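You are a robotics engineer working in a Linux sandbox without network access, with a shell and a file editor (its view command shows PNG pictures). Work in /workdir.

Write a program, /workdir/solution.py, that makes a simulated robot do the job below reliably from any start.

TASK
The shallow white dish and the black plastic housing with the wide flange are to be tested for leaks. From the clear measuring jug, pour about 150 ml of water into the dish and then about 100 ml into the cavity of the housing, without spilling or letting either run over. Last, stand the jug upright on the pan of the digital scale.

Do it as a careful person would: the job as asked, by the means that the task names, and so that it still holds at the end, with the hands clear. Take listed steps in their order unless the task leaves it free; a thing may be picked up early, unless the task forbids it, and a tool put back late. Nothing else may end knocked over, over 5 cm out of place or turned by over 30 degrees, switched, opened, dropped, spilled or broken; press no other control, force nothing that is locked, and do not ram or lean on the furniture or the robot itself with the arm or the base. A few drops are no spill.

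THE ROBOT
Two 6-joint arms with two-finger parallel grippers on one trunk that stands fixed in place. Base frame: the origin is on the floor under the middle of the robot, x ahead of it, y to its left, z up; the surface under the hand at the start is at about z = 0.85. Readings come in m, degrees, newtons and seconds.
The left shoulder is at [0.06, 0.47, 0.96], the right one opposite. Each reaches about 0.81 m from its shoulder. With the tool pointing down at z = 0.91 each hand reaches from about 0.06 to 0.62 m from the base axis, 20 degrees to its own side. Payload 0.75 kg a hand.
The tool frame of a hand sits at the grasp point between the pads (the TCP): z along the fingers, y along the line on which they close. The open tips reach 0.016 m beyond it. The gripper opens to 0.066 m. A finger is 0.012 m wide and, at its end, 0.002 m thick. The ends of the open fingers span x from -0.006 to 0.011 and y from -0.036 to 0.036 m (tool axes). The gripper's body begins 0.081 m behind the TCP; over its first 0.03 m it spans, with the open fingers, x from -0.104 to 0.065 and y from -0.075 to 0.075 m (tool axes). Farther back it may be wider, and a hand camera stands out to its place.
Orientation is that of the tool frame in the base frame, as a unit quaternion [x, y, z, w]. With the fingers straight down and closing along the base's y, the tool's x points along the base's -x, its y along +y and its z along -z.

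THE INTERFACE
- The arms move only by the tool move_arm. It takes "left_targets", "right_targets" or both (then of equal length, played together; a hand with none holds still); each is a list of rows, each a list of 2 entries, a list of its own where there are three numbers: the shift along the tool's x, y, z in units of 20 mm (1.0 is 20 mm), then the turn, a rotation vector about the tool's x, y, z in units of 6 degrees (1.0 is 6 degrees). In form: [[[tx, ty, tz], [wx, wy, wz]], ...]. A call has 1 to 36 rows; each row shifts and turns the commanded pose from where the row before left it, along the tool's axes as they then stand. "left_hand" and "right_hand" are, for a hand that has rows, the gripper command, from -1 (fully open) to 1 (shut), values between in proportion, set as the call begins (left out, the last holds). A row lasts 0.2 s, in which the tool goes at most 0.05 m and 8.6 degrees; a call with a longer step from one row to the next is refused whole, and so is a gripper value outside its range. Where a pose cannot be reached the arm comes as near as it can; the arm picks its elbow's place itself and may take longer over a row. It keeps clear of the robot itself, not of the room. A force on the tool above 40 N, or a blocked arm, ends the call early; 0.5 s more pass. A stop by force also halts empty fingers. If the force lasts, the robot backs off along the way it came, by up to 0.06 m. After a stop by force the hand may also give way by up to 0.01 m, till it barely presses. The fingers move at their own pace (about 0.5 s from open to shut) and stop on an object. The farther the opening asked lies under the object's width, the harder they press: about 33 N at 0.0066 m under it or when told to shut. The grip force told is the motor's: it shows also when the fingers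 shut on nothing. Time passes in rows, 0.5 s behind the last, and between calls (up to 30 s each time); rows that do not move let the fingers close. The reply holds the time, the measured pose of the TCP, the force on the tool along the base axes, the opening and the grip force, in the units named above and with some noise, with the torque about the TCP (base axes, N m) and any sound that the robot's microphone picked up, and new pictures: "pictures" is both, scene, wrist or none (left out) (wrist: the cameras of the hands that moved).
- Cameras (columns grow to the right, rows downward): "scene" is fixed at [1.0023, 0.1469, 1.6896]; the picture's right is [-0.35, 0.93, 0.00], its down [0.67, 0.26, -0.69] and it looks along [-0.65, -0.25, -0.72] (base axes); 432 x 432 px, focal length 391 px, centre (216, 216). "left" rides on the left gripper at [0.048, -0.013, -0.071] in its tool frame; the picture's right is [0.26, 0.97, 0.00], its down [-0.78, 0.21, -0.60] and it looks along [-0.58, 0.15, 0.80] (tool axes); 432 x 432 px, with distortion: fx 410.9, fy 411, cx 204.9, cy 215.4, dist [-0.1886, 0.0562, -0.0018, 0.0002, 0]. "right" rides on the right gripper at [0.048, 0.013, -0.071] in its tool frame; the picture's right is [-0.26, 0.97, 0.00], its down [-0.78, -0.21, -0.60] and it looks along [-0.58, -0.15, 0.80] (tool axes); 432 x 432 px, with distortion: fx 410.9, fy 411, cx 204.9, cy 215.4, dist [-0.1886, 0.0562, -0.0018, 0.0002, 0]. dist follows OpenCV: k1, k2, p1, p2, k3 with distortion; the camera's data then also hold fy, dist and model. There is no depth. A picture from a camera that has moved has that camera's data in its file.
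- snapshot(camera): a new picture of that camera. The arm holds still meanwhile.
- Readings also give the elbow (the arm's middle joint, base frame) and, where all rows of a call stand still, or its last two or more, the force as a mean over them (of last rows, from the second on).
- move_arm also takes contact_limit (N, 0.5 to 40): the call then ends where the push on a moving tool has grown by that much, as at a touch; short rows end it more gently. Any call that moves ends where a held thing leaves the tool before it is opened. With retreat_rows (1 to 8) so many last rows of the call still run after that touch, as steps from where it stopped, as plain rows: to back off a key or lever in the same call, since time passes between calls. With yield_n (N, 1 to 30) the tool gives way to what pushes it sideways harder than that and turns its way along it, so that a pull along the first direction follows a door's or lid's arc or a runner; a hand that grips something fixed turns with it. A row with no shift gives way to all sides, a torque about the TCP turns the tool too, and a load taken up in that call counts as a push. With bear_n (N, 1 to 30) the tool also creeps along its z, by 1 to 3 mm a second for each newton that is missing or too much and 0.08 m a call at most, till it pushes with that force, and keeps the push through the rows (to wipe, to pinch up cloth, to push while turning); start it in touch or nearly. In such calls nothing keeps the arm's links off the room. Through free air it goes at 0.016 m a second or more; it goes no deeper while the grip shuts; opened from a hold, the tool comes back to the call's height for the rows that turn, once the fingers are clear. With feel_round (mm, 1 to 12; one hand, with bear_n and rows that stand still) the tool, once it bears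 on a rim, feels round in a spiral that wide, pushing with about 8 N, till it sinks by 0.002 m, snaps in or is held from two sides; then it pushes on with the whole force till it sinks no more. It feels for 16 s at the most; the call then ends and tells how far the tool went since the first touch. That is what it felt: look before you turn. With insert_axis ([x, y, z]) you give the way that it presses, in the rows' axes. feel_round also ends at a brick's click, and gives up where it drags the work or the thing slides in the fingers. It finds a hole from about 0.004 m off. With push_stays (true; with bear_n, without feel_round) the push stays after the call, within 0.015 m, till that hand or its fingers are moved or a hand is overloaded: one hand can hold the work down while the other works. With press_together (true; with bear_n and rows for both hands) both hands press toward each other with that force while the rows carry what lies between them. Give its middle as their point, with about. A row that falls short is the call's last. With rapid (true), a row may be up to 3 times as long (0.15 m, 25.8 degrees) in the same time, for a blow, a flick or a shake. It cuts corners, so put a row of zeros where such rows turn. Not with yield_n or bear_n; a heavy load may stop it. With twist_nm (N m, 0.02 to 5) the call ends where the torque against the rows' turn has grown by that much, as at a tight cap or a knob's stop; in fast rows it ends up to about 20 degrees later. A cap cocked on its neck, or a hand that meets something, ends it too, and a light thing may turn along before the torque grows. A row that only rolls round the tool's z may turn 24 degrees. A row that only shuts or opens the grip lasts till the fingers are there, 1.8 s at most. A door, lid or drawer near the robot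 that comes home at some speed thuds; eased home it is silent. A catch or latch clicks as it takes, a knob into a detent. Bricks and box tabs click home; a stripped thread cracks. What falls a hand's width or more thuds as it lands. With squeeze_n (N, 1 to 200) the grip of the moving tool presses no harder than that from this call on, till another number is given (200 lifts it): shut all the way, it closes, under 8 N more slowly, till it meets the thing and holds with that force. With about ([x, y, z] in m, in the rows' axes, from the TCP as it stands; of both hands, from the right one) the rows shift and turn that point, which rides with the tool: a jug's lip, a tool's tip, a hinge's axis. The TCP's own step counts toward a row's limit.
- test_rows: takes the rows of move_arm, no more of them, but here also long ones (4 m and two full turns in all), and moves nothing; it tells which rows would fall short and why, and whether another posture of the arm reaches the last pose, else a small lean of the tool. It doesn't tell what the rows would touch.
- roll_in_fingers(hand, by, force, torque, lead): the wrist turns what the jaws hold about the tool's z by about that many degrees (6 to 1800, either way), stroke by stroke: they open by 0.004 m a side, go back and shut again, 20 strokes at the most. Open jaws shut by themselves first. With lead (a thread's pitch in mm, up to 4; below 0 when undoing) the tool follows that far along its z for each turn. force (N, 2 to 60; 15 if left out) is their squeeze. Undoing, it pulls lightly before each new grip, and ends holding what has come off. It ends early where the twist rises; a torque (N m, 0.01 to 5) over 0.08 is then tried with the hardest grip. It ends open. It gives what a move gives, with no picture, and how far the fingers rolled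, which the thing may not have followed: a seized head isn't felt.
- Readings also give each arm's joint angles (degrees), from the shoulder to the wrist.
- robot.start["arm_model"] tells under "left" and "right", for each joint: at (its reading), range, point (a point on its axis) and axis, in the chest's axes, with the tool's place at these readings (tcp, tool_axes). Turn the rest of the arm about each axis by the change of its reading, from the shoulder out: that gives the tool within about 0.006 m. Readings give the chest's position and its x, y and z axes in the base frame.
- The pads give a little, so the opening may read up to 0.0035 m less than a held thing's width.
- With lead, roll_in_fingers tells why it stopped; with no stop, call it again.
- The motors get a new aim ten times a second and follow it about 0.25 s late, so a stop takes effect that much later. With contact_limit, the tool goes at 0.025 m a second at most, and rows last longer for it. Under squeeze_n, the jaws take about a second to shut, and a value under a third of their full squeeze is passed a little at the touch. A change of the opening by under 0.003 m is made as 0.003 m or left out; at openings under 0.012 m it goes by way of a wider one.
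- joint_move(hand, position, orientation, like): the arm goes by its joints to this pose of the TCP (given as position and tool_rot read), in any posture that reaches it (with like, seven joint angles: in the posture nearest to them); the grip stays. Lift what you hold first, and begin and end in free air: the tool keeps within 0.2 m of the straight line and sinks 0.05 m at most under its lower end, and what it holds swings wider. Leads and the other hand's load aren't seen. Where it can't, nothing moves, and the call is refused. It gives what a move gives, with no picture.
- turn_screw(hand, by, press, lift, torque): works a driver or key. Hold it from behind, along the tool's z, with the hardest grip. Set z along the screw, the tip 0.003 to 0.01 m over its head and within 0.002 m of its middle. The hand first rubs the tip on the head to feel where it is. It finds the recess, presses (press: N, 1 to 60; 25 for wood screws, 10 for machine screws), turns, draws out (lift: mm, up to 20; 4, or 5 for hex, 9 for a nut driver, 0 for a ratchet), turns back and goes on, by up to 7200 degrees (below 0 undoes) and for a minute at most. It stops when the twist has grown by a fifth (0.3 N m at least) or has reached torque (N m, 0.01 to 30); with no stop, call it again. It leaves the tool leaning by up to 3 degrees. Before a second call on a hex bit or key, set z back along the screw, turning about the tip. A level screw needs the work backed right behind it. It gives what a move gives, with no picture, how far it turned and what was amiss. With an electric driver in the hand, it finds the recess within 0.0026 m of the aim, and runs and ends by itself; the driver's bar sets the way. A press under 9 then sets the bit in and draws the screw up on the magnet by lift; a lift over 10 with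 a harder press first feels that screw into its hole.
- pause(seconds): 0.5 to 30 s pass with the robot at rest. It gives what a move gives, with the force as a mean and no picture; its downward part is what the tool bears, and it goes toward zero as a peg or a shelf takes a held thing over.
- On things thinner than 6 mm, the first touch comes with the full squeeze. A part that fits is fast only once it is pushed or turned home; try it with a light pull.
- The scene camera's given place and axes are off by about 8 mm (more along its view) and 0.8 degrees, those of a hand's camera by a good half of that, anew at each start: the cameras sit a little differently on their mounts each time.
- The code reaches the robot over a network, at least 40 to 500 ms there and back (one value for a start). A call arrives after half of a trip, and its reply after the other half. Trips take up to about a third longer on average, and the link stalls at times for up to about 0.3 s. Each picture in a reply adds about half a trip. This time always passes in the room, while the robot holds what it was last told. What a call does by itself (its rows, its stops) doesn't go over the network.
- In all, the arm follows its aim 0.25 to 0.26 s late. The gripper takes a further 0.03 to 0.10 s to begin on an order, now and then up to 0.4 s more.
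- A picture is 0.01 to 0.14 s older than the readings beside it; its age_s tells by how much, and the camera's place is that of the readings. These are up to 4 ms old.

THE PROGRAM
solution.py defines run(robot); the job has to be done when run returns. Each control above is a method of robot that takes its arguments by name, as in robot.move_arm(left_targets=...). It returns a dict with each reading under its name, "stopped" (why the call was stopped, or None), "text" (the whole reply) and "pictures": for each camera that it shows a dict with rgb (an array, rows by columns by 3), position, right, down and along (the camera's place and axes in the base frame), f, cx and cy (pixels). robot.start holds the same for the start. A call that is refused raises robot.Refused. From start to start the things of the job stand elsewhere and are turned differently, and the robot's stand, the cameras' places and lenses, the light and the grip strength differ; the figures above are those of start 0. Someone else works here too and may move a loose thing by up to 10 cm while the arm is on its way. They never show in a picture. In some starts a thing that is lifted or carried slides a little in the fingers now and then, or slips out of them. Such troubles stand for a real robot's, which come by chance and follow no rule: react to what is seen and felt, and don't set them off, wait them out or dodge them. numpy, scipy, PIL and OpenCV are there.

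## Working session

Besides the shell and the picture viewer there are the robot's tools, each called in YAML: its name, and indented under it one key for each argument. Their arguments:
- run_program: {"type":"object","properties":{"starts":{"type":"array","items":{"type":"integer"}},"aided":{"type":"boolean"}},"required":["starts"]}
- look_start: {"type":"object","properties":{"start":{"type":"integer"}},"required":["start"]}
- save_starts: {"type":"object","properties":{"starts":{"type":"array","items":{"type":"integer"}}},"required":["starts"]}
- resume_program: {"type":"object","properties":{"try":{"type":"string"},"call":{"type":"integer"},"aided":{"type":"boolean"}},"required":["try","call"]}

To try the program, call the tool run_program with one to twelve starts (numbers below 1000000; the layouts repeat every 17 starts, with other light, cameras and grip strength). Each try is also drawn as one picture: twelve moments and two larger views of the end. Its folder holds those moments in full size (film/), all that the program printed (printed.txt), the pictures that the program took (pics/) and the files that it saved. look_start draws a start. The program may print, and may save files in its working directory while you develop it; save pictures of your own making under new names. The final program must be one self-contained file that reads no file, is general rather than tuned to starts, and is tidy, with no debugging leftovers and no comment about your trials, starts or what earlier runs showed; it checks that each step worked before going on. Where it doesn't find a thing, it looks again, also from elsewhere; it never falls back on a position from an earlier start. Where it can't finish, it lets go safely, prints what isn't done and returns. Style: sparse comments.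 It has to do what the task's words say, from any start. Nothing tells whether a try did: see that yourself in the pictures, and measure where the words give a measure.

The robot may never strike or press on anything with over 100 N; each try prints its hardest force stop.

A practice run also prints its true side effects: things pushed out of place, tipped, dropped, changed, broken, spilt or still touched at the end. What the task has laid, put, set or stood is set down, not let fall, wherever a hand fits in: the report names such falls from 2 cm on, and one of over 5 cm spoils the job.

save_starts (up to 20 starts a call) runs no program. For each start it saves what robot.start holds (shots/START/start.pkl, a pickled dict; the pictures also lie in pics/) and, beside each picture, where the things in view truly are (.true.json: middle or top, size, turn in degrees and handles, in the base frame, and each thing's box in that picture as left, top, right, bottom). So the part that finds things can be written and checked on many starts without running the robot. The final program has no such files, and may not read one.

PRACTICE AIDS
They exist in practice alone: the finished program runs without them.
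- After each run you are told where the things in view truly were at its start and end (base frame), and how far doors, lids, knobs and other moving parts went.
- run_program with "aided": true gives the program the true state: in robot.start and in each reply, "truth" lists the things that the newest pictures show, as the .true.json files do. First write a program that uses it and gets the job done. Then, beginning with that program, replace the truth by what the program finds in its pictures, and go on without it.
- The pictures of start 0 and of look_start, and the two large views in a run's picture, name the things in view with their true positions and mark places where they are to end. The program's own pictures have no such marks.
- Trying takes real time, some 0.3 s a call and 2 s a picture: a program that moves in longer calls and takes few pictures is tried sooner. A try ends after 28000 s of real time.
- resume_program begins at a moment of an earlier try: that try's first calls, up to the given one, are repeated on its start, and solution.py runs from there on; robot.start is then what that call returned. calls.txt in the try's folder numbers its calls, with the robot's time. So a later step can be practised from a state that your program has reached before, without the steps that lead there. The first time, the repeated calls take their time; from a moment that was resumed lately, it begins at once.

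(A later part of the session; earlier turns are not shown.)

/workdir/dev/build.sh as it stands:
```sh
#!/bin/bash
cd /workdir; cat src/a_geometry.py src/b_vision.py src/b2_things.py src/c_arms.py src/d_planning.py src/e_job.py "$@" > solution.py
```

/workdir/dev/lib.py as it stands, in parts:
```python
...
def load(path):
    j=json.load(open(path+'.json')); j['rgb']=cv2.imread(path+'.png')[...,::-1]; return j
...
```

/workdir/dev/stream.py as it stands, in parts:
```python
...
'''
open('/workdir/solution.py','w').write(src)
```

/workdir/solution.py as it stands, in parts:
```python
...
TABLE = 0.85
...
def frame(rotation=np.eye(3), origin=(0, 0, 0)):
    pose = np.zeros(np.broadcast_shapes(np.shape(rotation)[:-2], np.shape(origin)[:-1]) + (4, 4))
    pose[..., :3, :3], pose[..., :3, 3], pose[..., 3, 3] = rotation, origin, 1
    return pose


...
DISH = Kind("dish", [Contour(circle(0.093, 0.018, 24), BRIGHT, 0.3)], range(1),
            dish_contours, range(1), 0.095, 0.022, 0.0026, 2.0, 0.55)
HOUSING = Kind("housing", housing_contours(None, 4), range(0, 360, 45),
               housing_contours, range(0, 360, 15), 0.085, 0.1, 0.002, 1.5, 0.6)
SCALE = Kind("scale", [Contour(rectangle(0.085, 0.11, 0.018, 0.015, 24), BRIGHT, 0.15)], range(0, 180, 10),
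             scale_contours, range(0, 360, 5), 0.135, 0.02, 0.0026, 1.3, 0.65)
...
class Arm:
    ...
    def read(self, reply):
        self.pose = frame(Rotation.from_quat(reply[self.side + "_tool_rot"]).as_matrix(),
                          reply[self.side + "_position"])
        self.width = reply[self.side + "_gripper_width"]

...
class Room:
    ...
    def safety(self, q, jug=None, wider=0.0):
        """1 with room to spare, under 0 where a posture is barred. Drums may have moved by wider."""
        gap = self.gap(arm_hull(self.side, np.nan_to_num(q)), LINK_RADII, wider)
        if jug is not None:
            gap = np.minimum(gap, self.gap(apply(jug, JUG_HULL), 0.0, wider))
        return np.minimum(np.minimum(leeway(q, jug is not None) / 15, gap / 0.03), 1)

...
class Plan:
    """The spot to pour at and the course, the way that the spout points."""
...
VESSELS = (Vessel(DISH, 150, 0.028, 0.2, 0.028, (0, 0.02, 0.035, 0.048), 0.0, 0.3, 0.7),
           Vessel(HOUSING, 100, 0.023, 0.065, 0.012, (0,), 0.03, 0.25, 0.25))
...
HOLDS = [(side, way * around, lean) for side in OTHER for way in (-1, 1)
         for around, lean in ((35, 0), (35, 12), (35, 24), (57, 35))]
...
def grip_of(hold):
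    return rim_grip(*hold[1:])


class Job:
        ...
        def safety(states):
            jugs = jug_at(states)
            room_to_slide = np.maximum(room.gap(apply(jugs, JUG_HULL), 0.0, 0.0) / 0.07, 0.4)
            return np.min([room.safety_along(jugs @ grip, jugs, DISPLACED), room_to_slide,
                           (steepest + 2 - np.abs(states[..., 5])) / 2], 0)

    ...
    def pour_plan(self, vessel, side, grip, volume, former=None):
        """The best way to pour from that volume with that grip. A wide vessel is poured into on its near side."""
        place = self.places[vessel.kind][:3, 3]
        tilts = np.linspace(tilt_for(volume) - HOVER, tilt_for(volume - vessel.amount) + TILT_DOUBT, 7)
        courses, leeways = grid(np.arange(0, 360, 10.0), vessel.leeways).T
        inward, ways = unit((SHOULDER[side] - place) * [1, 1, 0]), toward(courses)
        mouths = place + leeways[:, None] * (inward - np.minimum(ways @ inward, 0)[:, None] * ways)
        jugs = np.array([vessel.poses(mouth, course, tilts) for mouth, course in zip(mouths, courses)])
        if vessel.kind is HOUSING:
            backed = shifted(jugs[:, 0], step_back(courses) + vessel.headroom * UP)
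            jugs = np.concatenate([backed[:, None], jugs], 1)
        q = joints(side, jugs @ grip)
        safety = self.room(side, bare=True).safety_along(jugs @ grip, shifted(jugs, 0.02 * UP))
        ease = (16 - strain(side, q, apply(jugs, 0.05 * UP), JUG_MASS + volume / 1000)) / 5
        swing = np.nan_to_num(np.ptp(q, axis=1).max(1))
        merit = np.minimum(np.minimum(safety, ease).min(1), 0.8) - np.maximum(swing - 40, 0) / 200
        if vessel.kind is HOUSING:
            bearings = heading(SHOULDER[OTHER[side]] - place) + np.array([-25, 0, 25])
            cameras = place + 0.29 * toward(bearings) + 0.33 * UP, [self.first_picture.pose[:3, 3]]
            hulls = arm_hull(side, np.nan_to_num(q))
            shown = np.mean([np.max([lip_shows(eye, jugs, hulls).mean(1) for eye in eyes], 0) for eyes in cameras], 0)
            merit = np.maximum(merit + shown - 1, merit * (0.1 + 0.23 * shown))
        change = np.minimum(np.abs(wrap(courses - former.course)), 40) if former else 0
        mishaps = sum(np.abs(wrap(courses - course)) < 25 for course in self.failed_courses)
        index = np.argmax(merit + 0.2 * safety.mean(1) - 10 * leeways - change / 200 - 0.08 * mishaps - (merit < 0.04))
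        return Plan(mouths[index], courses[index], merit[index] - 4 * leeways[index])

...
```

run_program:
  starts: [130,135]
  aided: true

```text
start 130: the program ran to its end; ended at 561 s after 288 calls; force stops 0; side effects: none; picture: runs/034_start130/film.png
truly, at the start (base frame, m): measuring jug middle [0.417, -0.421, 0.922], turned -114.0 degrees; weighing dish middle [0.562, -0.151, 0.861], turned 89.0 degrees; plastic housing middle [0.458, 0.076, 0.9], turned -175.0 degrees; digital scale pan top [0.325, -0.13, 0.868], turned 0.0 degrees; digital scale middle [0.325, -0.148, 0.859], turned 0.0 degrees; digital scale tare button middle [0.38, -0.234, 0.869], slid to -0.0 (shut 0.0, open 0.002); round part middle [0.349, 0.641, 0.884], turned -150.0 degrees; round part middle [0.515, 0.641, 0.884], turned -160.0 degrees; infeed tray middle [0.43, 0.723, 0.862], turned -90.0 degrees; round part middle [0.349, 0.808, 0.884], turned -135.0 degrees
truly, at the end (base frame, m): measuring jug middle [0.336, -0.134, 0.94], turned -67.0 degrees; weighing dish middle [0.562, -0.151, 0.861], turned 89.0 degrees; plastic housing middle [0.458, 0.076, 0.9], turned -175.0 degrees; digital scale tare button middle [0.38, -0.234, 0.869], slid to -0.0 (shut 0.0, open 0.002); round part middle [0.349, 0.641, 0.884], turned -150.0 degrees; digital scale middle [0.325, -0.148, 0.859], turned 0.0 degrees; round part middle [0.515, 0.641, 0.884], turned -160.0 degrees; infeed tray middle [0.43, 0.723, 0.862], turned -90.0 degrees
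truly, parts that move: digital scale tare button slides from 0 (shut) to 2 (open) mm: -0 at the start, -0 to -0 on the way, -0 at the end; last chain link turns from -4 (shut) to 46 (open) degrees: -0 at the start, -0 to -0 on the way, -0 at the end; twelfth chain link turns from -4 (shut) to 46 (open) degrees: -0 at the start, -0 to -0 on the way, -0 at the end; eleventh chain link turns from -4 (shut) to 46 (open) degrees: -0 at the start, -0 to -0 on the way, -0 at the end; tenth chain link turns from -4 (shut) to 46 (open) degrees: 0 at the start, 0 to 0 on the way, 0 at the end; gauge button slides from 0 (shut) to 4 (open) mm: -0 at the start, -0 to -0 on the way, -0 at the end; left stake button slides from 0 (shut) to 4 (open) mm: -0 at the start, -0 to -0 on the way, -0 at the end; read button slides from 0 (shut) to 4 (open) mm: -0 at the start, -0 to -0 on the way, -0 at the end
again: the dish has been moved
dish: 151 ml
again: the housing has been moved
housing: 94 ml
again: the scale has been moved
Done.

start 135: the program ran to its end; ended at 230 s after 89 calls; force stops 0; side effects: none; picture: runs/034_start135/film.png
truly, at the start (base frame, m): measuring jug middle [0.385, -0.459, 0.922], turned 113.0 degrees; weighing dish middle [0.585, -0.2, 0.861], turned -179.0 degrees; plastic housing middle [0.435, 0.08, 0.9], turned -24.0 degrees; digital scale pan top [0.325, -0.124, 0.868], turned 0.0 degrees; digital scale tare button middle [0.38, -0.228, 0.869], slid to -0.0 (shut 0.0, open 0.002); digital scale middle [0.325, -0.142, 0.859], turned 0.0 degrees; round part middle [0.349, 0.641, 0.884], turned -150.0 degrees; round part middle [0.515, 0.641, 0.884], turned -160.0 degrees; infeed tray middle [0.43, 0.723, 0.862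], turned -90.0 degrees; round part middle [0.349, 0.808, 0.884], turned -135.0 degrees
truly, at the end (base frame, m): measuring jug middle [0.419, -0.468, 0.922], turned -69.0 degrees; weighing dish middle [0.585, -0.2, 0.861], turned -179.0 degrees; plastic housing middle [0.435, 0.08, 0.9], turned -24.0 degrees; digital scale tare button middle [0.38, -0.228, 0.869], slid to -0.0 (shut 0.0, open 0.002); round part middle [0.349, 0.641, 0.884], turned -150.0 degrees; digital scale middle [0.325, -0.142, 0.859], turned 0.0 degrees; round part middle [0.515, 0.641, 0.884], turned -160.0 degrees
truly, parts that move: digital scale tare button slides from 0 (shut) to 2 (open) mm: -0 at the start, -0 to -0 on the way, -0 at the end; last chain link turns from -4 (shut) to 46 (open) degrees: -0 at the start, -0 to -0 on the way, -0 at the end; twelfth chain link turns from -4 (shut) to 46 (open) degrees: -0 at the start, -0 to -0 on the way, -0 at the end; eleventh chain link turns from -4 (shut) to 46 (open) degrees: -0 at the start, -0 to -0 on the way, -0 at the end; tenth chain link turns from -4 (shut) to 46 (open) degrees: 0 at the start, 0 to 0 on the way, 0 at the end; ninth chain link turns from -4 (shut) to 46 (open) degrees: 0 at the start, 0 to 0 on the way, 0 at the end; first chain link turns from -4 (shut) to 46 (open) degrees: 1.5 at the start, 1.5 to 1.5 on the way, 1.5 at the end; eighth chain link turns from -4 (shut) to 46 (open) degrees: 0 at the start, 0 to 0 on the way, 0 at the end
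again: the dish has been moved
dish: 150 ml
Not done (the place is out of reach): pouring into the housing, standing the jug on the scale
```

```bash
cd /workdir && grep "STALE\|survey\|pick" runs/034_start135/dbg.txt | cut -c1-260; sh dev/build.sh; cat > /tmp/reach2.py <<'EOF'
src=open('/workdir/solution.py').read()
src=src.replace("        return Plan(mouths[index], courses[index], merit[index] - 4 * leeways[index])","        hard=np.minimum(safety,ease).min(1); k=np.argmax(hard); D[:]=[hard[k],safety[k].min(),ease[k].min(),merit[k],courses[k],swing[k]]\n        return Plan(mouths[index], courses[index], merit[index] - 4 * leeways[index])")
D=[]; exec(src)
import pickle,sys
class R: start=pickle.load(open('/workdir/shots/16/start.pkl','rb'))
j=Job(R()); j.places={SCALE:frame(origin=[0.325,-0.142,TABLE]),DISH:frame(origin=[0.585,-0.2,TABLE])}
for x,y in ((0.46,0.01),(0.47,0.02),(0.48,0.02),(0.49,0.02),(0.5,0.02),(0.5,0.0)):
    j.places[HOUSING]=frame(origin=[x,y,TABLE]); out=[]
    for h in HOLDS: m=j.pour_plan(VESSELS[1],h[0],grip_of(h),180).merit; out.append((round(m,2),h,np.round(D,2).tolist()))
    print(x,y,[(float(a),b,c) for a,b,c in sorted(out)[-2:]])
EOF
python /tmp/reach2.py
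```

```text
  0   0.0 survey [('jug', array([ 1.2, 12.7])), ('scale', array([ 1.5, 19.1])), ('dish', array([ 6.2, 20.6])), ('housing', array([ 3.1, 27.8]))]
  0   0.0 STALE jug [22.3 68.6  0. ]
  0   0.0 STALE dish [-96.8  20.8   0. ]
  8  23.3 pick ('right', -35, 12)  jug [-2.7 10.8] scale [ 1.5 19.1] dish [-90.6  41.5] housing [ 3.1 27.8]
 17  45.0 pick ('right', -35, 12) read tilt 2.8 w 0.0029 | true tilt 3 rot [-0.5 -1.3 -0.3] liperr [-1.1  2.4 -6.1] footerr [-0.6  6.1 -4.6] scale [ 2.3 10.5] dish [-89.8  32.9] housing [ 3.9 19.2]
 74 196.2 STALE housing [ 31.4 -71.2   0. ]
0.46 0.01 [(0.09, ('right', -57, 35), [0.45, 0.45, 0.59, 0.08, 130.0, 21.4]), (0.18, ('left', 57, 35), [0.43, 0.43, 0.66, 0.09, 180.0, 55.07])]
0.47 0.02 [(0.09, ('right', -57, 35), [0.45, 0.45, 0.49, 0.09, 140.0, 24.54]), (0.18, ('left', 57, 35), [0.43, 0.43, 0.57, 0.18, 240.0, 20.66])]
0.48 0.02 [(0.06, ('right', -57, 35), [0.37, 0.43, 0.37, 0.07, 150.0, 30.4]), (0.09, ('left', -57, 35), [0.45, 0.45, 0.65, 0.09, 30.0, 20.92])]
0.49 0.02 [(0.03, ('right', 57, 35), [0.18, 0.45, 0.18, 0.03, 310.0, 29.81]), (0.09, ('left', -57, 35), [0.45, 0.45, 0.47, 0.09, 30.0, 21.14])]
0.5 0.02 [(-0.01, ('right', 57, 35), [-0.07, 0.45, -0.07, -0.01, 310.0, 30.0]), (0.08, ('left', -57, 35), [0.45, 0.45, 0.67, 0.08, 40.0, 22.6])]
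0.5 0.0 [(0.07, ('left', -57, 35), [0.41, 0.45, 0.41, 0.07, 50.0, 28.07]), (0.07, ('right', -57, 35), [0.39, 0.45, 0.39, 0.07, 140.0, 26.19])]
```

```bash
cd /workdir && grep -n "def take_up" -A 110 src/e_job.py
```

```text
262:    def take_up(self, merit):
263-        """Get the jug firmly into the hand and grip that suit best what comes next."""
264-        def suits(enough):
265-            return self.hold and not self.has_slid() and merit(*self.way) > enough
266-
267-        if suits(max(COMFORTABLE - 0.08 * len(self.misfits), 0.1)):
268-            return
269-        merits = {hold: merit(hold[0], grip_of(hold)) for hold in HOLDS}
270-        worth = {hold: min(merits[hold], 0.75) - (hold[2] / 68) ** 2 - 0.08 * self.misfits.count(hold)
271-                 for hold in HOLDS}
272-        best = max(worth, key=worth.get)
273-        if merits[best] < 0.05:
274-            raise Failure("the place is out of reach")
275-        enough = max(min(merits[best] - 0.25, COMFORTABLE) - 0.08 * len(self.misfits), 0.04)
276-        if self.hold and self.gauged and not self.has_slid() and not suits(enough) and merits[self.hold] > enough:
277-            self.misfits.append(self.hold)
278-        tried = []
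279-        for _ in range(8):
280-            if suits(enough):
281-                return
282-            if self.hold:
283-                self.set_down(self.best_standing(STAND, self.way, (best[0], grip_of(best)))[1])
284-            ease = {hold: self.ease_standing(hold[0], grip_of(hold), self.places[JUG]) for hold in HOLDS}
285-            usable = [hold for hold in HOLDS if ease[hold] > 0.25]
286-            if not usable:
287-                raise Failure("the jug is out of reach")
288-            tried.append(max(usable, key=lambda hold: max(worth[hold], -0.3) + 0.3 * ease[hold] - 0.002 * hold[2]
289-                             - 0.3 * max(tried.count(hold) - 1, 0)))
290-            self.pick(tried[-1])
291-        raise Setback("no suitable grip on the jug")
292-
293-    def sight_jug(self, hold):
294-        """Look at the standing jug from close by, with the hand turned much as it will grip."""
295-        (side, round_rim, lean), known = hold, self.places[JUG]
296-        cells = grid(around(0.14, 0.02), around(0.14, 0.02), (0.09, 0.11, 0.14), (0, 1, 2))
297-        grips = np.array([rim_grip(round_rim, share * lean) for share in (1, 0.6, 0.2)])
298-        shifts = cells[:, :3]
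299-        tools = shifted(known @ grips[cells[:, 3].astype(int)], shifts)
300-        scores = (in_sight(self.lenses[side], tools, apply(known, RIM_LINE[::3])) - norm(shifts, axis=1)
301-                  + 3 * np.minimum(self.room(side).safety(joints(side, tools)) - 0.4, 0) - 0.003 * lean * cells[:, 3])
302-        for tool in tools[peaks(scores, shifts, 2, 0.06)]:
303-            place = self.settled(self.look(side, tool), JUG, known, (0.07, 0.07, 0.025))
304-            if place is not None:
305-                apart = (known - place)[:3, 3] * [1, 1, 0]
306-                self.places[JUG] = shifted(place, 0.3 * apart * (norm(apart) < 0.035))
307-                return True
308-        return False
309-
310-    def pick(self, hold):
311-        """Take the jug by its rim. Comes back empty-handed if the jug stands elsewhere than thought."""
312-        arm, grip = self.arms[hold[0]], grip_of(hold)
313-        self.make_way(OTHER[arm.side], self.places[JUG][:3, 3])
314-        for glance in range(2):
315-            thought = self.places[JUG]
316-            if not self.sight_jug(hold):
317-                return self.find(JUG)
318-            standing = self.places[JUG]
319-            shift, angle = distance(standing, thought)
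320-            if shift > 0.05 or angle > 25:
321-                return
322-            before = self.scene_drift(standing)
323-            above = shifted(standing @ grip, 0.075 * UP)
324-            self.travel(arm, above)
325-            arm.settle(above, 0.004, 2.0, 1)
326-            after = self.scene_drift(standing)
327-            if before is None or after is None:
328-                unmoved = (glance and shift < 0.01) or self.rim_is_below(arm, standing)
329-            else:
330-                unmoved = norm(after - before) < 0.007
331-            if unmoved:
332-                break
333-        else:
334-            return
335-        for drift in (before, after):
336-            if drift is not None:
337-                self.places = {kind: shifted(pose, self.drift - drift) for kind, pose in self.places.items()}
338-                self.drift = drift
339-        arm.line(arm.aim @ inv(arm.pose) @ standing @ grip, 0.015)
340-        arm.settle(standing @ grip, 0.004, 2.0, 1)
341-        arm.grip(0.0)
342-        self.hold, self.grip, self.width, self.first_grip, self.gauged = hold, grip, arm.width, None, False
343-        del self.places[JUG]
344-        self.check_grip()
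345-        arm.line(shifted(arm.aim, 0.065 * UP), 0.012)
346-        self.check_grip()
347-
348-    def rim_is_below(self, arm, standing):
349-        fit = search(self.view(arm.side), JUG, standing, (0.01, 0.01, 0.01), 1, range(1))[0]
350-        return fit.support[0] > 0.55 and norm(apply(fit.pose, RIM) - apply(standing, RIM)) < 0.02
351-
352-    def scene_drift(self, standing):
353-        """How far the scene camera sees the standing jug off the place that the arm knows, or None."""
354-        surface = self.surface_under(standing)
355-        guess = shifted(standing, (surface - standing[2, 3]) * UP)
356-        fit = search(self.view("scene"), JUG, guess, (0.04, 0.04, 0), 2, range(-16, 17, 8))[0]
357-        if fit.quality < 0.55:
358-            return None
359-        eye, rim = fit.view.pose[:3, 3], apply(fit.pose, RIM)
360-        return eye + (rim - eye) * (eye[2] - surface - RIM[2]) / (eye - rim)[2] - apply(guess, RIM)
361-
362-    def lower(self, standing):
363-        """Let the held jug down in short steps till the hand no longer follows."""
364-        arm, stalls = self.holder, 0
365-        arm.settle(shifted(standing, 0.032 * UP) @ self.grip, 0.004, 1.5, 1)
366-        arm.line(shifted(arm.aim, -0.009 * UP), 0.006)
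367-        for _ in range(9):
368-            before = arm.pose[2, 3]
369-            arm.line(shifted(arm.aim, -0.007 * UP), 0.004)
370-            stalls = stalls + 1 if before - arm.pose[2, 3] < 0.0035 else 0
371-            if stalls > (self.jug()[2, 3] > standing[2, 3] + 0.014):
372-                return
```

```bash
cd /workdir && cat dev/sub.py dev/build.sh dev/dry.sh dev/stale.py; ls runs | tail -20; wc -l src/*.py
```

```text
def sub(f,a,b):
    s=open(f).read(); assert s.count(a)==1,(f,a,s.count(a)); open(f,'w').write(s.replace(a,b))
def between(f,a,b,new):
    s=open(f).read(); assert s.count(a)==1,(f,a,s.count(a)); i=s.index(a); k=s.index(b,i); open(f,'w').write(s[:i]+new+s[k:])
T='src/b2_things.py'; P='src/d_planning.py'; J='src/e_job.py'; V='src/b_vision.py'; A='src/c_arms.py'; G='src/a_geometry.py'
#!/bin/bash
cd /workdir; cat src/a_geometry.py src/b_vision.py src/b2_things.py src/c_arms.py src/d_planning.py src/e_job.py "$@" > solution.py
cd /workdir; (python dev/fake.py 0 1 2 3 4 5 6 7 8 > /tmp/o1 2>&1 & python dev/fake.py 9 10 11 12 13 14 15 16 > /tmp/o2 2>&1; wait); cat /tmp/o1 /tmp/o2


# ---- dev: stale beliefs, as if the things had been moved since they were seen
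def stale(j,kind):
    rng=ST.setdefault('rng',np.random.default_rng(int(abs(j.robot.start['pictures']['scene']['position'][0])*1e6)))
    for _ in range(50):
        d=toward(rng.uniform(0,360))*rng.uniform(0.05,0.1); p=j.places[kind][:3,3]+d
        if 0.31<p[0]<0.6 and all(norm((p-q[:3,3])[:2])>0.17 for k,q in j.places.items() if k is not kind): break
    j.places[kind]=shifted(j.places[kind]@frame(rot_z(rng.uniform(-25,25)*(kind is not SCALE))),d); dbg('STALE',kind.name,1000*d)
_survey=Job.survey
def survey(j): _survey(j); stale(j,JUG)
Job.survey=survey
_fill=Job.fill
def fill(j,v): stale(j,v.kind); _fill(j,v)
Job.fill=fill
_sos=Job.stand_on_scale
def sos(j): stale(j,SCALE); _sos(j)
Job.stand_on_scale=sos
031_start97
032_start102
032_start107
032_start108
032_start109
032_start111
032_start112
032_start115
032_start116
032_start117
033_start120
033_start121
033_start122
033_start123
033_start127
033_start130
033_start131
033_start135
034_start130
034_start135
  112 src/a_geometry.py
  238 src/b2_things.py
  217 src/b_vision.py
  110 src/c_arms.py
  226 src/d_planning.py
  743 src/e_job.py
 1646 total
```

```bash
cd /workdir && sed -n 1,262p src/e_job.py
```

```text
# ---------------------------------------------------------------- the job

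BENCH = frame(origin=[0.485, -0.06, TABLE])
STAND = np.array([0.115, 0, PLATE])
UP = np.array([0, 0, 1.0])
OTHER = {"left": "right", "right": "left"}
# Ways to hold the jug: the hand, degrees round the rim from the handle, and the fingers' lean.
HOLDS = [(side, way * around, lean) for side in OTHER for way in (-1, 1)
         for around, lean in ((35, 0), (35, 12), (35, 24), (57, 35))]
COMFORTABLE = 0.45
CLOSE_ENOUGH = 8
JUG_MASS = 0.16
# The jug may truly be tipped this many degrees farther than the arm reads.
TILT_DOUBT = 5.0
# Degrees short of pouring at which the jug comes and goes.
HOVER = 12.0
# New water shows this many degrees later in a vessel that is already wet.
WET_DELAY = 1.2
# Between steeply leaning fingers the jug tips on by this many degrees for each metre that they close.
CREEP = 3600
LIP_ERRORS = grid(*[around(0.06, 0.002)] * 3)


@dataclass
class Post:
    """A place from which the free hand reads the level, and what its camera's pose is off by there."""
    tool: np.ndarray
    correction: np.ndarray = None


def rest_pose(side):
    return frame(DOWN, [0.27, 0.9 * SHOULDER[side][1], 1.15])


def step_back(course):
    return 0.015 * UP - 0.045 * toward(course)


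def grip_of(hold):
    return rim_grip(*hold[1:])


class Job:
    def __init__(self, robot):
        self.robot = robot
        self.arms = {side: Arm(robot, side) for side in OTHER}
        self.lenses = {side: View(robot.start["pictures"][side], side) for side in OTHER}
        self.places = {}
        self.drift = np.zeros(3)
        self.hold = self.grip = self.first_grip = self.width = None
        self.volume = self.aiming = self.skew = self.home = None
        self.gauged = False
        self.posts, self.misfits, self.failed_courses = {}, [], []
        self.first_picture = View(robot.start["pictures"]["scene"], "scene")

    @property
    def holder(self):
        return self.arms[self.hold[0]]

    @property
    def observer(self):
        return self.arms[OTHER[self.hold[0]]]

    @property
    def way(self):
        return self.hold[0], self.grip

    @property
    def free_sides(self):
        return [side for side in OTHER if not self.hold or side != self.hold[0]]

    # ------------------------------------------------------------ moving

    def balls(self, side):
        arm = self.arms[side]
        return np.c_[arm_hull(side, np.nan_to_num(joints(side, arm.aim))), LINK_RADII]

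    def room(self, side, bare=False):
        """What that arm must avoid; bare leaves out the jug and the other arm."""
        drums = [(*pose[:2, 3], kind.radius, pose[2, 3] + kind.top)
                 for kind, pose in self.places.items() if not (bare and kind is JUG)]
        if len(self.places) + bool(self.hold) < 4 and not bare:
            drums.append((*BENCH[:2, 3], 0.65, TABLE + JUG.top))
        balls = [] if bare else list(self.balls(OTHER[side]))
        if self.hold and self.hold[0] != side and not bare:
            balls += [(*apply(self.holder.aim @ inv(self.grip), z * UP), 0.075) for z in (0.04, 0.11)]
        return Room(side, drums, balls)

    def travel(self, arm, goal):
        if np.all(np.less(distance(arm.aim, goal), (0.001, 0.3))):
            return
        room, start = self.room(arm.side), joints(arm.side, arm.aim)
        corners = route(start, [joints(arm.side, goal)], np.array([15, 20, 20, 20, 20, 20.0]),
                        lambda q: room.safety(q, wider=DISPLACED))
        if corners is None:
            raise Setback(f"no free way for the {arm.side} arm")
        arm.follow(paced(lambda share: links(arm.side, bezier(corners, share))[2], 0.045, 8),
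                   **{arm.side + "_hand": -1})

    def rest(self, arm):
        self.travel(arm, rest_pose(arm.side))

    def carry(self, goal):
        arm, grip = self.holder, self.grip
        start, end = state_of(arm.aim @ inv(grip)), state_of(goal)
        end[3] = start[3] + wrap(end[3] - start[3])
        other_way = end - [0, 0, 0, 360 * np.sign(end[3] - start[3]), 0, 0]
        steepest = max(start[5], end[5], 25)

        def safety(states):
            jugs = jug_at(states)
            room_to_slide = np.maximum(room.gap(apply(jugs, JUG_HULL), 0.0, 0.0) / 0.07, 0.4)
            return np.min([room.safety_along(jugs @ grip, jugs, DISPLACED), room_to_slide,
                           (steepest + 2 - np.abs(states[..., 5])) / 2], 0)

        for make_way in (False, True):
            if make_way:
                self.rest(self.observer)
            room = self.room(arm.side)
            corners = route(start, [end, other_way], np.array([0.08, 0.08, 0.05, 30, 1e-3, 10]), safety)
            if corners is not None and (make_way or safety(bezier(corners, np.linspace(0, 1, 25))).min() > 0.1):
                break
        if corners is None:
            raise Setback("no free way for the jug")
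        arm.follow(paced(lambda share: jug_at(bezier(corners, share)) @ grip, 0.028, 7))
        self.check_grip()

    def has_jug(self):
        return 0.0012 < self.holder.width < 0.012

    def check_grip(self):
        if not self.has_jug():
            raise Setback("the jug is not between the fingers")
        tipped = CREEP * (self.width - self.holder.width) * (self.hold[2] > 30)
        self.grip, self.width = frame(rot_y(tipped) @ self.grip[:3, :3], self.grip[:3, 3]), self.holder.width

    # ------------------------------------------------------------ looking

    def view(self, camera):
        return View(self.robot.snapshot(camera=camera)["pictures"][camera], camera)

    def vantages(self, side, points, elevations, aways, wish=None, apart=0.3, count=3):
        """Tool poses, best first and unlike each other, from which that hand's camera sees the points."""
        middle = (points.min(0) + points.max(0)) / 2
        cells = grid(range(0, 360, 15), elevations, aways, range(0, 360, 20))
        ways = (rot_z(cells[:, 0]) @ rot_y(-cells[:, 1]))[..., 0]
        tools = aimed(side, middle + cells[:, 2:3] * ways, middle, cells[:, 3])
        q = joints(side, tools)
        safety = self.room(side).safety(q)
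        if not np.any(safety > 0.3):
            return []
        cells, ways, tools, q, safety = (a[safety > 0.3] for a in (cells, ways, tools, q, safety))
        scores = (4 * in_sight(self.lenses[side], tools, points, self.balls(OTHER[side])) + 0.5 * safety
                  - np.abs(cells[:, 1] - elevations[0]) / 60 - 3 * np.abs(cells[:, 2] - aways[0])
                  - np.abs(q - joints(side, self.arms[side].aim)).max(1) / 500)
        if wish:
            scores += wish(ways)
        return list(tools[peaks(scores, ways, count, apart)])

    def look(self, side, tool):
        self.travel(self.arms[side], tool)
        return self.view(side)

    def seen_from_above(self, kind, guess, half):
        """Fits of a thing in the scene picture that are worth a closer look, as poses with their quality."""
        fits = search(self.view("scene"), kind, shifted(guess, self.drift), (*half, 0))
        return [(shifted(levelled(fit), -self.drift), fit.quality) for fit in fits if fit.quality > 0.6 * kind.sure]

    def settled(self, view, kind, guess, half):
        """The place of a thing that a hand's camera shows near a guess, standing on what is under it; or None."""
        for fit in search(view, kind, guess, half, lean=5 * (kind.name == JUG.name)):
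            found, turn_shows = fit.quality > kind.sure, kind is not JUG or spout_shows(fit)
            if kind is JUG and fit.quality > 0.5:
                whole = fit_water(fit, 0)
                found = fit.quality + whole.support[1:].mean() > 1.05
                fit = whole if whole.support.min() > 0.4 else fit
            place = levelled(fit)
            if not turn_shows:
                if JUG not in self.places or norm((place - self.places[JUG])[:2, 3]) > 0.035:
                    continue
                place = frame(self.places[JUG][:3, :3], place[:3, 3])
            height = place[2, 3] - (self.surface_under(place) if kind.name == JUG.name else TABLE)
            if found and abs(height) < (0.019 if kind is JUG else 0.035):
                return shifted(place, (np.clip(height, -0.005, 0.005) * (kind is JUG) - height) * UP)
        return None

    def seen_by_hand(self, kind, spot):
        """A thing near a spot as the nearest free hand's camera sees it, or None."""
        side = min(self.free_sides, key=lambda side: norm(spot - SHOULDER[side]))
        if not self.hold:
            self.make_way(OTHER[side], spot)
        points = spot + np.vstack([circle(0.06, 0, 8), circle(kind.radius, kind.top, 12)])
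        for tool in self.vantages(side, points, (55, 45, 65), (0.35, 0.41))[:2]:
            place = self.settled(self.look(side, tool), kind, frame(origin=spot), (0.15, 0.15, 0.03))
            if place is not None:
                return place
        return None

    def survey(self):
        for kind in (JUG, SCALE, DISH, HOUSING):
            fit = search(self.first_picture, kind, BENCH, (0.215, 0.56, 0))[0]
            if fit.quality > kind.sure:
                self.places[kind] = levelled(fit)
        for kind in (JUG, SCALE, DISH, HOUSING):
            if kind not in self.places:
                self.find(kind)
        self.home = self.places[JUG][:3, 3]

    def find(self, kind):
        """Look where the thing was, then where the scene picture hints, then all over the bench."""
        last = [self.places[kind][:3, 3]] if kind in self.places else []

        def spots():
            yield from last
            yield from (pose[:3, 3] for pose, _ in self.seen_from_above(kind, BENCH, (0.215, 0.56)))
            yield from (np.array([x, y, TABLE]) for x in (0.38, 0.56) for y in (-0.42, -0.21, 0, 0.21, 0.4))

        if kind is not JUG:
            for pose, quality in self.seen_from_above(kind, BENCH, (0.215, 0.56))[:1]:
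                if quality > kind.sure:
                    self.places[kind] = pose
                    return
        for spot in spots():
            place = self.seen_by_hand(kind, spot)
            if place is not None:
                self.places[kind] = place
                return
        raise Failure(f"the {kind.name} was not found")

    def make_way(self, side, spot):
        if min(norm(ball[:2] - spot[:2]) for ball in self.balls(side)) < 0.35:
            self.rest(self.arms[side])

    # ------------------------------------------------------------ taking and leaving the jug

    def ease_standing(self, side, grip, jugs):
        """How well that hand and grip take or leave a jug that stands at these poses."""
        room, lifted = self.room(side, bare=True), shifted(jugs, 0.065 * UP)
        return np.minimum(room.safety(joints(side, jugs @ grip)), room.safety(joints(side, lifted @ grip), lifted))

    def best_standing(self, spot, *ways):
        """The turn of the jug on a spot that suits all these hands and grips, and how well it does."""
        yaws = np.arange(0, 360, 10.0)
        jugs = frame(rot_z(yaws), spot)
        ease = np.min([self.ease_standing(*way, jugs) for way in ways], 0)
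        turning = np.abs(wrap(yaws - state_of(self.jug())[3])) if self.hold else 0
        index = np.argmax(ease - turning / 1000)
        return ease[index], jugs[index]

    def jug(self):
        return self.holder.pose @ inv(self.grip)

    def has_slid(self):
        if self.first_grip is None:
            return False
        now, first = self.grip[2], self.first_grip[2]
        shallow = now[3] > min(first[3] + 0.009, grip_of(self.hold)[2, 3] + 0.017)
        return shallow or angle_between(now[:3], first[:3]) > 9

    def take_up(self, merit):
```

```bash
cd /workdir && sed -n 372,743p src/e_job.py
```

```text
                return
        raise Setback("the jug did not come to rest")

    def surface_under(self, jug):
        if SCALE in self.places and np.all(np.abs(apply(inv(self.places[SCALE]), jug[:3, 3])[:2]) < [0.085, 0.11]):
            return TABLE + SCALE.top
        return PLATE if jug[0, 3] < 0.21 else TABLE

    def release(self):
        arm, left = self.holder, self.jug()
        arm.grip(0.066)
        self.hold = None
        self.places[JUG] = frame(rot_z(heading(left[:3, 0])), [*left[:2, 3], self.surface_under(left)])
        arm.line(shifted(arm.pose, 0.09 * UP))

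    def set_down(self, standing):
        self.make_way(self.observer.side, standing[:3, 3])
        self.carry(shifted(standing, 0.045 * UP))
        self.lower(standing)
        self.release()

    # ------------------------------------------------------------ measuring and pouring

    def measure(self):
        """Hold the jug upright before the other hand's camera. Read the level and how the jug sits in the fingers."""
        arm, side = self.holder, self.observer.side
        inward = heading(STAND - SHOULDER[arm.side])
        shown = frame(rot_z(inward + 180 - self.hold[1]), STAND + 0.045 * UP)
        if self.posts.get(self.hold):
            self.travel(self.observer, self.posts[self.hold][0].tool)
        self.carry(shown)
        arm.settle(shown @ self.grip, 0.004, 1.5, 1)
        if not self.posts.get(self.hold):
            points = apply(shown, np.vstack([circle(0.05, 0, 8), circle(0.07, RIM[2], 12)]))
            tools = self.vantages(side, points, (40, 35, 45), (0.29, 0.33), lambda ways: 3 * ways @ toward(inward))
            self.posts[self.hold] = [Post(tool) for tool in tools]
        readings = []
        for post in self.posts[self.hold]:
            view, guess, spans = self.look(side, post.tool), self.jug(), [((0.04, 0.04, 0.035), 10)]
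            if post.correction is not None:
                guess, spans = inv(post.correction) @ guess, spans + [((0.006, 0.006, 0), 3)]
            rims = [search(view, JUG, guess, half, 4, range(-16, 17, 8), lean)[0] for half, lean in spans]
            fit = max((fit_water(rim, 16) for rim in rims), key=lambda fit: fit.support.sum())
            if fit.support.mean() > 0.66 and fit.support.min() > 0.4:
                readings.append((post, fit))
        if not readings:
            del self.posts[self.hold]
            self.misfits.append(self.hold)
            if self.misfits.count(self.hold) > 1:
                self.set_down(self.best_standing(STAND, self.way)[1])
            raise Setback("the water level could not be read")
        self.volume, self.gauged = np.median([volume_at(fit.shape[0]) for _, fit in readings]), True
        self.follow_slide(readings)

    def follow_slide(self, readings):
        """First readings take the jug's lean from the water and its height from the finger; later ones track it."""
        tool = self.holder.pose
        seen = [post.correction @ fit.pose for post, fit in readings if post.correction is not None]
        if seen:
            jug = mean_pose(seen)
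        else:
            fits, meant = [fit for _, fit in readings], grip_of(self.hold)
            jug = mean_pose([plumb(fit) for fit in fits])
            pinched = rot_z(heading(self.jug()[:3, 0]) - heading(jug[:3, 0])) @ self.grip[:3, 3]
            pinched[2] = meant[2, 3] + finger_height(fits, meant)
            jug = shifted(jug, tool[:3, 3] - apply(jug, pinched))
        for post, fit in readings:
            if post.correction is None:
                post.correction = jug @ inv(fit.pose)
        self.grip, self.width = inv(jug) @ tool, self.holder.width
        if self.first_grip is None:
            self.first_grip = self.grip

    def pour_plan(self, vessel, side, grip, volume, former=None):
        """The best way to pour from that volume with that grip. A wide vessel is poured into on its near side."""
        place = self.places[vessel.kind][:3, 3]
        tilts = np.linspace(tilt_for(volume) - HOVER, tilt_for(volume - vessel.amount) + TILT_DOUBT, 7)
        courses, leeways = grid(np.arange(0, 360, 10.0), vessel.leeways).T
        inward, ways = unit((SHOULDER[side] - place) * [1, 1, 0]), toward(courses)
        mouths = place + leeways[:, None] * (inward - np.minimum(ways @ inward, 0)[:, None] * ways)
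        jugs = np.array([vessel.poses(mouth, course, tilts) for mouth, course in zip(mouths, courses)])
        if vessel.kind is HOUSING:
            backed = shifted(jugs[:, 0], step_back(courses) + vessel.headroom * UP)
            jugs = np.concatenate([backed[:, None], jugs], 1)
        q = joints(side, jugs @ grip)
        safety = self.room(side, bare=True).safety_along(jugs @ grip, shifted(jugs, 0.02 * UP))
        ease = (16 - strain(side, q, apply(jugs, 0.05 * UP), JUG_MASS + volume / 1000)) / 5
        swing = np.nan_to_num(np.ptp(q, axis=1).max(1))
        merit = np.minimum(np.minimum(safety, ease).min(1), 0.8) - np.maximum(swing - 40, 0) / 200
        if vessel.kind is HOUSING:
            bearings = heading(SHOULDER[OTHER[side]] - place) + np.array([-25, 0, 25])
            cameras = place + 0.29 * toward(bearings) + 0.33 * UP, [self.first_picture.pose[:3, 3]]
            hulls = arm_hull(side, np.nan_to_num(q))
            shown = np.mean([np.max([lip_shows(eye, jugs, hulls).mean(1) for eye in eyes], 0) for eyes in cameras], 0)
            merit = np.maximum(merit + shown - 1, merit * (0.1 + 0.23 * shown))
        change = np.minimum(np.abs(wrap(courses - former.course)), 40) if former else 0
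        mishaps = sum(np.abs(wrap(courses - course)) < 25 for course in self.failed_courses)
        index = np.argmax(merit + 0.2 * safety.mean(1) - 10 * leeways - change / 200 - 0.08 * mishaps - (merit < 0.04))
        return Plan(mouths[index], courses[index], merit[index] - 4 * leeways[index])

    def check_places(self, target):
        """Look whether the target, or the housing that could be in the way, has been moved."""
        view = self.view("scene")
        for kind in dict.fromkeys((target, HOUSING)):
            known = self.places[kind][:3, 3]
            fit = max((search(view, kind, frame(origin=known + self.drift), (half, half, 0))[0] for half in (0, 0.13)),
                      key=lambda fit: fit.quality)
            place, allowed = shifted(levelled(fit), -self.drift), 0.012 if kind is target else 0.03
            if fit.quality < (0.45 if norm(place[:3, 3] - known) < allowed else kind.sure):
                if kind is not target:
                    continue
                place, allowed = self.seen_by_hand(kind, known), 0.03
                if place is None:
                    raise Setback(f"the {kind.name} was lost from sight")
            if norm(place[:3, 3] - known) > allowed:
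                self.places[kind] = place
                raise Setback(f"the {kind.name} has been moved")

    def housing_skew(self, views):
        """What takes the places that the arm knows to those that a camera sees, going by the housing; or None."""
        known, fixed = self.places[HOUSING], views[0].camera == "scene"
        guess, half = (shifted(known, self.drift), (0.01, 0.01, 0)) if fixed else (known, (0.06, 0.06, 0.04))
        fit = max((search(view, HOUSING, guess, half, 2, lean=5 * (not fixed))[0] for view in views),
                  key=lambda fit: fit.quality)
        known, seen = known @ FLANGE, fit.pose @ FLANGE
        lean = np.zeros(3) if fixed else np.cross(known[:3, 2], seen[:3, 2])
        if fit.quality < (0.5 if fixed else 0.7) or norm(lean) > 0.17:
            return None
        return frame(turn(lean), seen[:3, 3]) @ frame(origin=-known[:3, 3])

    def sight_lip(self, course, expected):
        """For each camera that can tell, its line of sight and how well each of LIP_ERRORS suits its pictures."""
        arm, pictures, jugs, sightings = self.holder, [], [], []
        for way in (1, -1):
            arm.line(shifted(arm.aim, way * step_back(course)), 0.012)
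            pictures.append([self.view(camera) for camera in ("scene", self.observer.side)])
            jugs.append(shifted(self.jug(), expected))
        lip, hand = apply(jugs[1], LIP), arm_hull(arm.side, np.nan_to_num(joints(arm.side, arm.pose))) + expected
        for views in zip(*pictures):
            skew = self.skew = self.housing_skew(views)
            if skew is not None:
                chart = lip_chart(views, skew @ jugs, np.c_[apply(skew, hand), LINK_RADII + 0.008])
                places = views[1].locate(apply(skew, lip + LIP_ERRORS))
                sightings.append((unit(apply(skew, lip) - views[1].pose[:3, 3]),
                                  map_coordinates(chart, places.T[::-1], order=1)))
        return sightings

    def lip_error(self, course, expected):
        """How far the lip truly lies off its read place, where two lines of sight meet."""
        jug, hull = shifted(self.jug(), expected), self.balls(self.holder.side)[:, :3] + expected
        points = np.vstack([apply(jug, NEAR_LIP), apply(self.places[HOUSING] @ FLANGE, circle(0.07, 0, 12))])
        scene = unit(self.first_picture.pose[:3, 3] - points.mean(0))

        def wish(ways):
            return 2 * lip_shows(points.mean(0) + 0.36 * ways, jug, hull) - 3 * np.maximum(ways @ scene - 0.4, 0)

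        sightings = []
        for tool in self.vantages(self.observer.side, points, (42, 50, 34, 58), (0.36, 0.33, 0.42), wish, 0.45):
            self.travel(self.observer, tool)
            sightings += self.sight_lip(course, expected)
            meetings = []
            for (ray, scores), (other_ray, other_scores) in combinations(sightings, 2):
                index = np.argmax(scores + other_scores)
                both = scores[index], other_scores[index]
                if ray @ other_ray < 0.85 and min(both) > 0.45 and scores.max() + other_scores.max() < sum(both) + 0.15:
                    meetings.append((sum(both), index))
            if meetings:
                return expected + LIP_ERRORS[max(meetings)[1]]
        raise Setback("the lip could not be made out over the housing")

    def aim_lip(self, course, above):
        """Bring the lip to where it would be with the tool above the housing, till a fresh look confirms it."""
        arm, errors = self.holder, []
        for allowed in (0.01, 0.011, 0.015, 0.018, 0.02):
            expected = self.aiming
            arm.settle(shifted(above, -expected), 0.003, 1.5, 1)
            errors.append(self.lip_error(course, expected))
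            self.aiming = np.median(errors, 0)
            if norm(errors[-1] - expected) < allowed:
                return
        raise Setback("the lip could not be brought over the housing")

    def lookout(self, vessel, plan):
        """A watch on the vessel, or None if no camera has a clear view of where the water will come."""
        place, black = self.places[vessel.kind], vessel.kind is HOUSING
        if black:
            if self.skew is None:
                return None
            view, skew, inside = self.view(self.observer.side), self.skew, apply(place @ FLANGE, ring(0.04, -0.005))
            path = plan.mouth + grid([-0.01, 0, 0.01], [-0.01, 0, 0.01], [0.05, 0.06, 0.07])
        else:
            view, skew, inside = self.view("scene"), frame(origin=self.drift), apply(place, ring(0.085, 0))
            path = plan.mouth + grid(around(0.03, 0.015), around(0.03, 0.015), [0]) - 0.013 * toward(plan.course)
        lookout, path = Lookout(view, apply(skew, inside), black), apply(skew, path)
        hand = apply(skew, self.balls(self.holder.side)[:, :3])
        shown = lookout.plain[view.pixels(view.locate(path))[:2]] & unhidden(view.pose[:3, 3], path, hand, LINK_RADII)
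        return lookout if shown.mean() > 0.35 else None

    def pour(self, vessel, plan, goal, lag, early):
        """Tip the jug over the vessel till goal is left in it, and back. Returns the tool's pose at the steepest.

        The jug trails its read tilt by lag at least. Unless early is None, the first water tells by how much.
        """
        arm, onset = self.holder, tilt_for(self.volume)
        hover = onset - HOVER
        above = shifted(vessel.poses(plan.mouth, plan.course, hover), vessel.headroom * UP)
        self.carry(shifted(above, -self.aiming))
        self.check_places(vessel.kind)
        if vessel.kind is HOUSING:
            self.aim_lip(plan.course, above @ self.grip)
        self.check_grip()
        grip = self.grip

        def tools(tilts):
            return shifted(vessel.poses(plan.mouth, plan.course, tilts), -self.aiming) @ grip

        arm.line(arm.aim @ inv(arm.pose) @ tools(hover), 0.012, 3.0)
        arm.settle(tools(hover), 0.002, 1.0, 2)
        lead, asked, self.gauged = arm.aim @ inv(arm.pose), onset + lag - 1.5, False
        try:
            arm.follow(lead @ tools(np.linspace(hover, asked, int(asked - hover) + 2)))
            lookout = early is not None and self.lookout(vessel, plan)
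            last = onset + max(lag, TILT_DOUBT) + 5 if vessel.kind is HOUSING else tilt_for(goal) + lag - 0.5
            while lookout and asked < last:
                before, asked = tilt_of(self.jug()), asked + 0.5
                arm.follow([lead @ tools(asked)])
                if lookout.sees_water(self.view(lookout.camera)):
                    lag = max(lag, (before + tilt_of(self.jug())) / 2 + early - onset)
                    break
            for caution in (0.4, 0, 0, 0):
                self.check_grip()
                short = tilt_for(goal) + lag - tilt_of(self.jug()) - caution
                if short > 0.2:
                    asked += short
                    arm.follow(lead @ tools(np.linspace(asked - short, asked, int(short / vessel.pace) + 2)[1:]))
            arm.follow([arm.aim] * 12)
            return arm.pose
        finally:
            reached = min(tilt_of(inv(lead) @ arm.aim @ inv(grip)), asked)
            back = tools(np.r_[np.arange(reached, hover, -2.0), [min(hover, reached)] * 4])
            rise = np.minimum(0.008 * np.arange(len(back)), 0.03)
            arm.follow(shifted(arm.aim @ inv(back[0]) @ back, np.outer(rise, UP)))

    def fill(self, vessel):
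        """Pour in steps that do not overshoot, learning from each level how far the jug trails its read tilt."""
        first = hold = plan = None
        shaken, pours, self.misfits, self.failed_courses = False, 0, [], []
        for _ in range(22):
            try:
                if shaken:
                    self.recover()
                    self.find(vessel.kind)
                    hold, shaken = None, False
                if self.hold and not self.gauged:
                    self.measure()
                if first and self.gauged and first - self.volume > vessel.amount - CLOSE_ENOUGH - min(pours - 1, 2):
                    print(f"{vessel.kind.name}: {first - self.volume:.0f} ml")
                    return
                self.take_up(lambda *way: self.pour_plan(vessel, *way, first or self.volume or 330).merit)
                if not self.gauged:
                    continue
                first = first or self.volume
                if first < vessel.amount:
                    raise Failure("there is too little water")
                if hold != self.hold:
                    hold, lag, plan, self.aiming = self.hold, -TILT_DOUBT, None, np.zeros(3)
                former, plan = plan, self.pour_plan(vessel, *self.way, first, plan)
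                if former:
                    lag = max(lag - abs(wrap(plan.course - former.course)) / 15, -TILT_DOUBT)
                watch = vessel.kind is HOUSING or first - self.volume < CLOSE_ENOUGH
                early = vessel.early - WET_DELAY * (pours > 0) if watch else None
                top = self.pour(vessel, plan, first - vessel.amount - 2 * min(pours, 5), lag, early)
                before, pours = self.grip, pours + 1
                self.measure()
                first = max(first, (first + self.volume) / 2)
                reached = min(tilt_of(top @ inv(self.grip)), tilt_of(top @ inv(before)))
                lag = max(lag, reached - tilt_for(self.volume))
            except Setback as setback:
                print(f"again: {setback}")
                self.failed_courses += [plan.course] if plan else []
                shaken, plan = True, None
        raise Failure("too many attempts")

    def recover(self):
        """Bring the jug back upright over the stand, or open a hand that has lost it."""
        if self.hold and not self.has_jug():
            self.release()
        if self.hold:
            arm, self.gauged = self.holder, False
            away = 0.01 * UP + 0.008 * unit((SHOULDER[arm.side] - arm.aim[:3, 3]) * [1, 1, 0])
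            arm.follow(shifted(arm.aim, np.outer([1, 2, 3, 3.7, 4], away)))
            self.make_way(self.observer.side, STAND)
            self.carry(shifted(self.best_standing(STAND, self.way)[1], 0.045 * UP))

    def stand_on_scale(self):
        def standing(*way):
            return self.best_standing(apply(self.places[SCALE], PAN), way)

        self.misfits = []
        for attempt in range(6):
            try:
                if attempt:
                    self.recover()
                    self.find(SCALE)
                if self.hold and not self.gauged:
                    self.measure()
                self.take_up(lambda *way: standing(*way)[0])
                arm, goal = self.holder, standing(*self.way)[1]
                self.make_way(self.observer.side, goal[:3, 3])
                self.carry(shifted(goal, 0.05 * UP))
                self.check_places(SCALE)
                self.lower(goal)
                self.release()
                self.rest(arm)
                self.check_places(SCALE)
                if self.on_pan():
                    return
                raise Setback("the jug does not stand on the pan")
            except Setback as setback:
                print(f"again: {setback}")
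        raise Failure("too many attempts")

    def on_pan(self):
        left = self.places[JUG]
        fit = search(self.view("scene"), WEIGHED, shifted(left, self.drift), (0.03, 0.03, 0), 2, range(-16, 17, 8))[0]
        if fit.quality > WEIGHED.sure:
            place = shifted(levelled(fit, left[2, 3]), -self.drift)
        else:
            place = self.seen_by_hand(WEIGHED, left[:3, 3])
        if place is None:
            self.find(JUG)
        else:
            self.places[JUG] = frame(left[:3, :3], place[:3, 3])
        return np.abs(apply(inv(self.places[SCALE]), self.places[JUG][:3, 3]) - PAN)[:2].max() < 0.04

    def give_up(self):
        def set_aside():
            if self.hold:
                spots = (self.home, apply(self.places[SCALE], PAN), STAND)
                standings = [self.best_standing(spot, self.way) for spot in spots]
                self.set_down(max(standings, key=lambda standing: min(standing[0], 0.2))[1])

        def let_go():
            if self.hold and self.jug()[2, 3] < self.surface_under(self.jug()) + 0.03 and tilt_of(self.jug()) < 15:
                self.release()

        def withdraw():
            for arm in self.arms.values():
                if not self.hold:
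                    self.rest(arm)

        for step in (self.recover, set_aside, let_go, withdraw):
            try:
                step()
            except (Failure, self.robot.Refused) as failure:
                print(f"while letting go: {failure}")


def run(robot):
    job = Job(robot)
    steps = [("finding the things", job.survey),
             ("pouring into the dish", lambda: job.fill(VESSELS[0])),
             ("pouring into the housing", lambda: job.fill(VESSELS[1])),
             ("standing the jug on the scale", job.stand_on_scale)]
    for index, (_, step) in enumerate(steps):
        try:
            step()
        except (Failure, robot.Refused) as failure:
            job.give_up()
            print(f"Not done ({failure}): " + ", ".join(name for name, _ in steps[index:]))
            return
    print("Done.")
```

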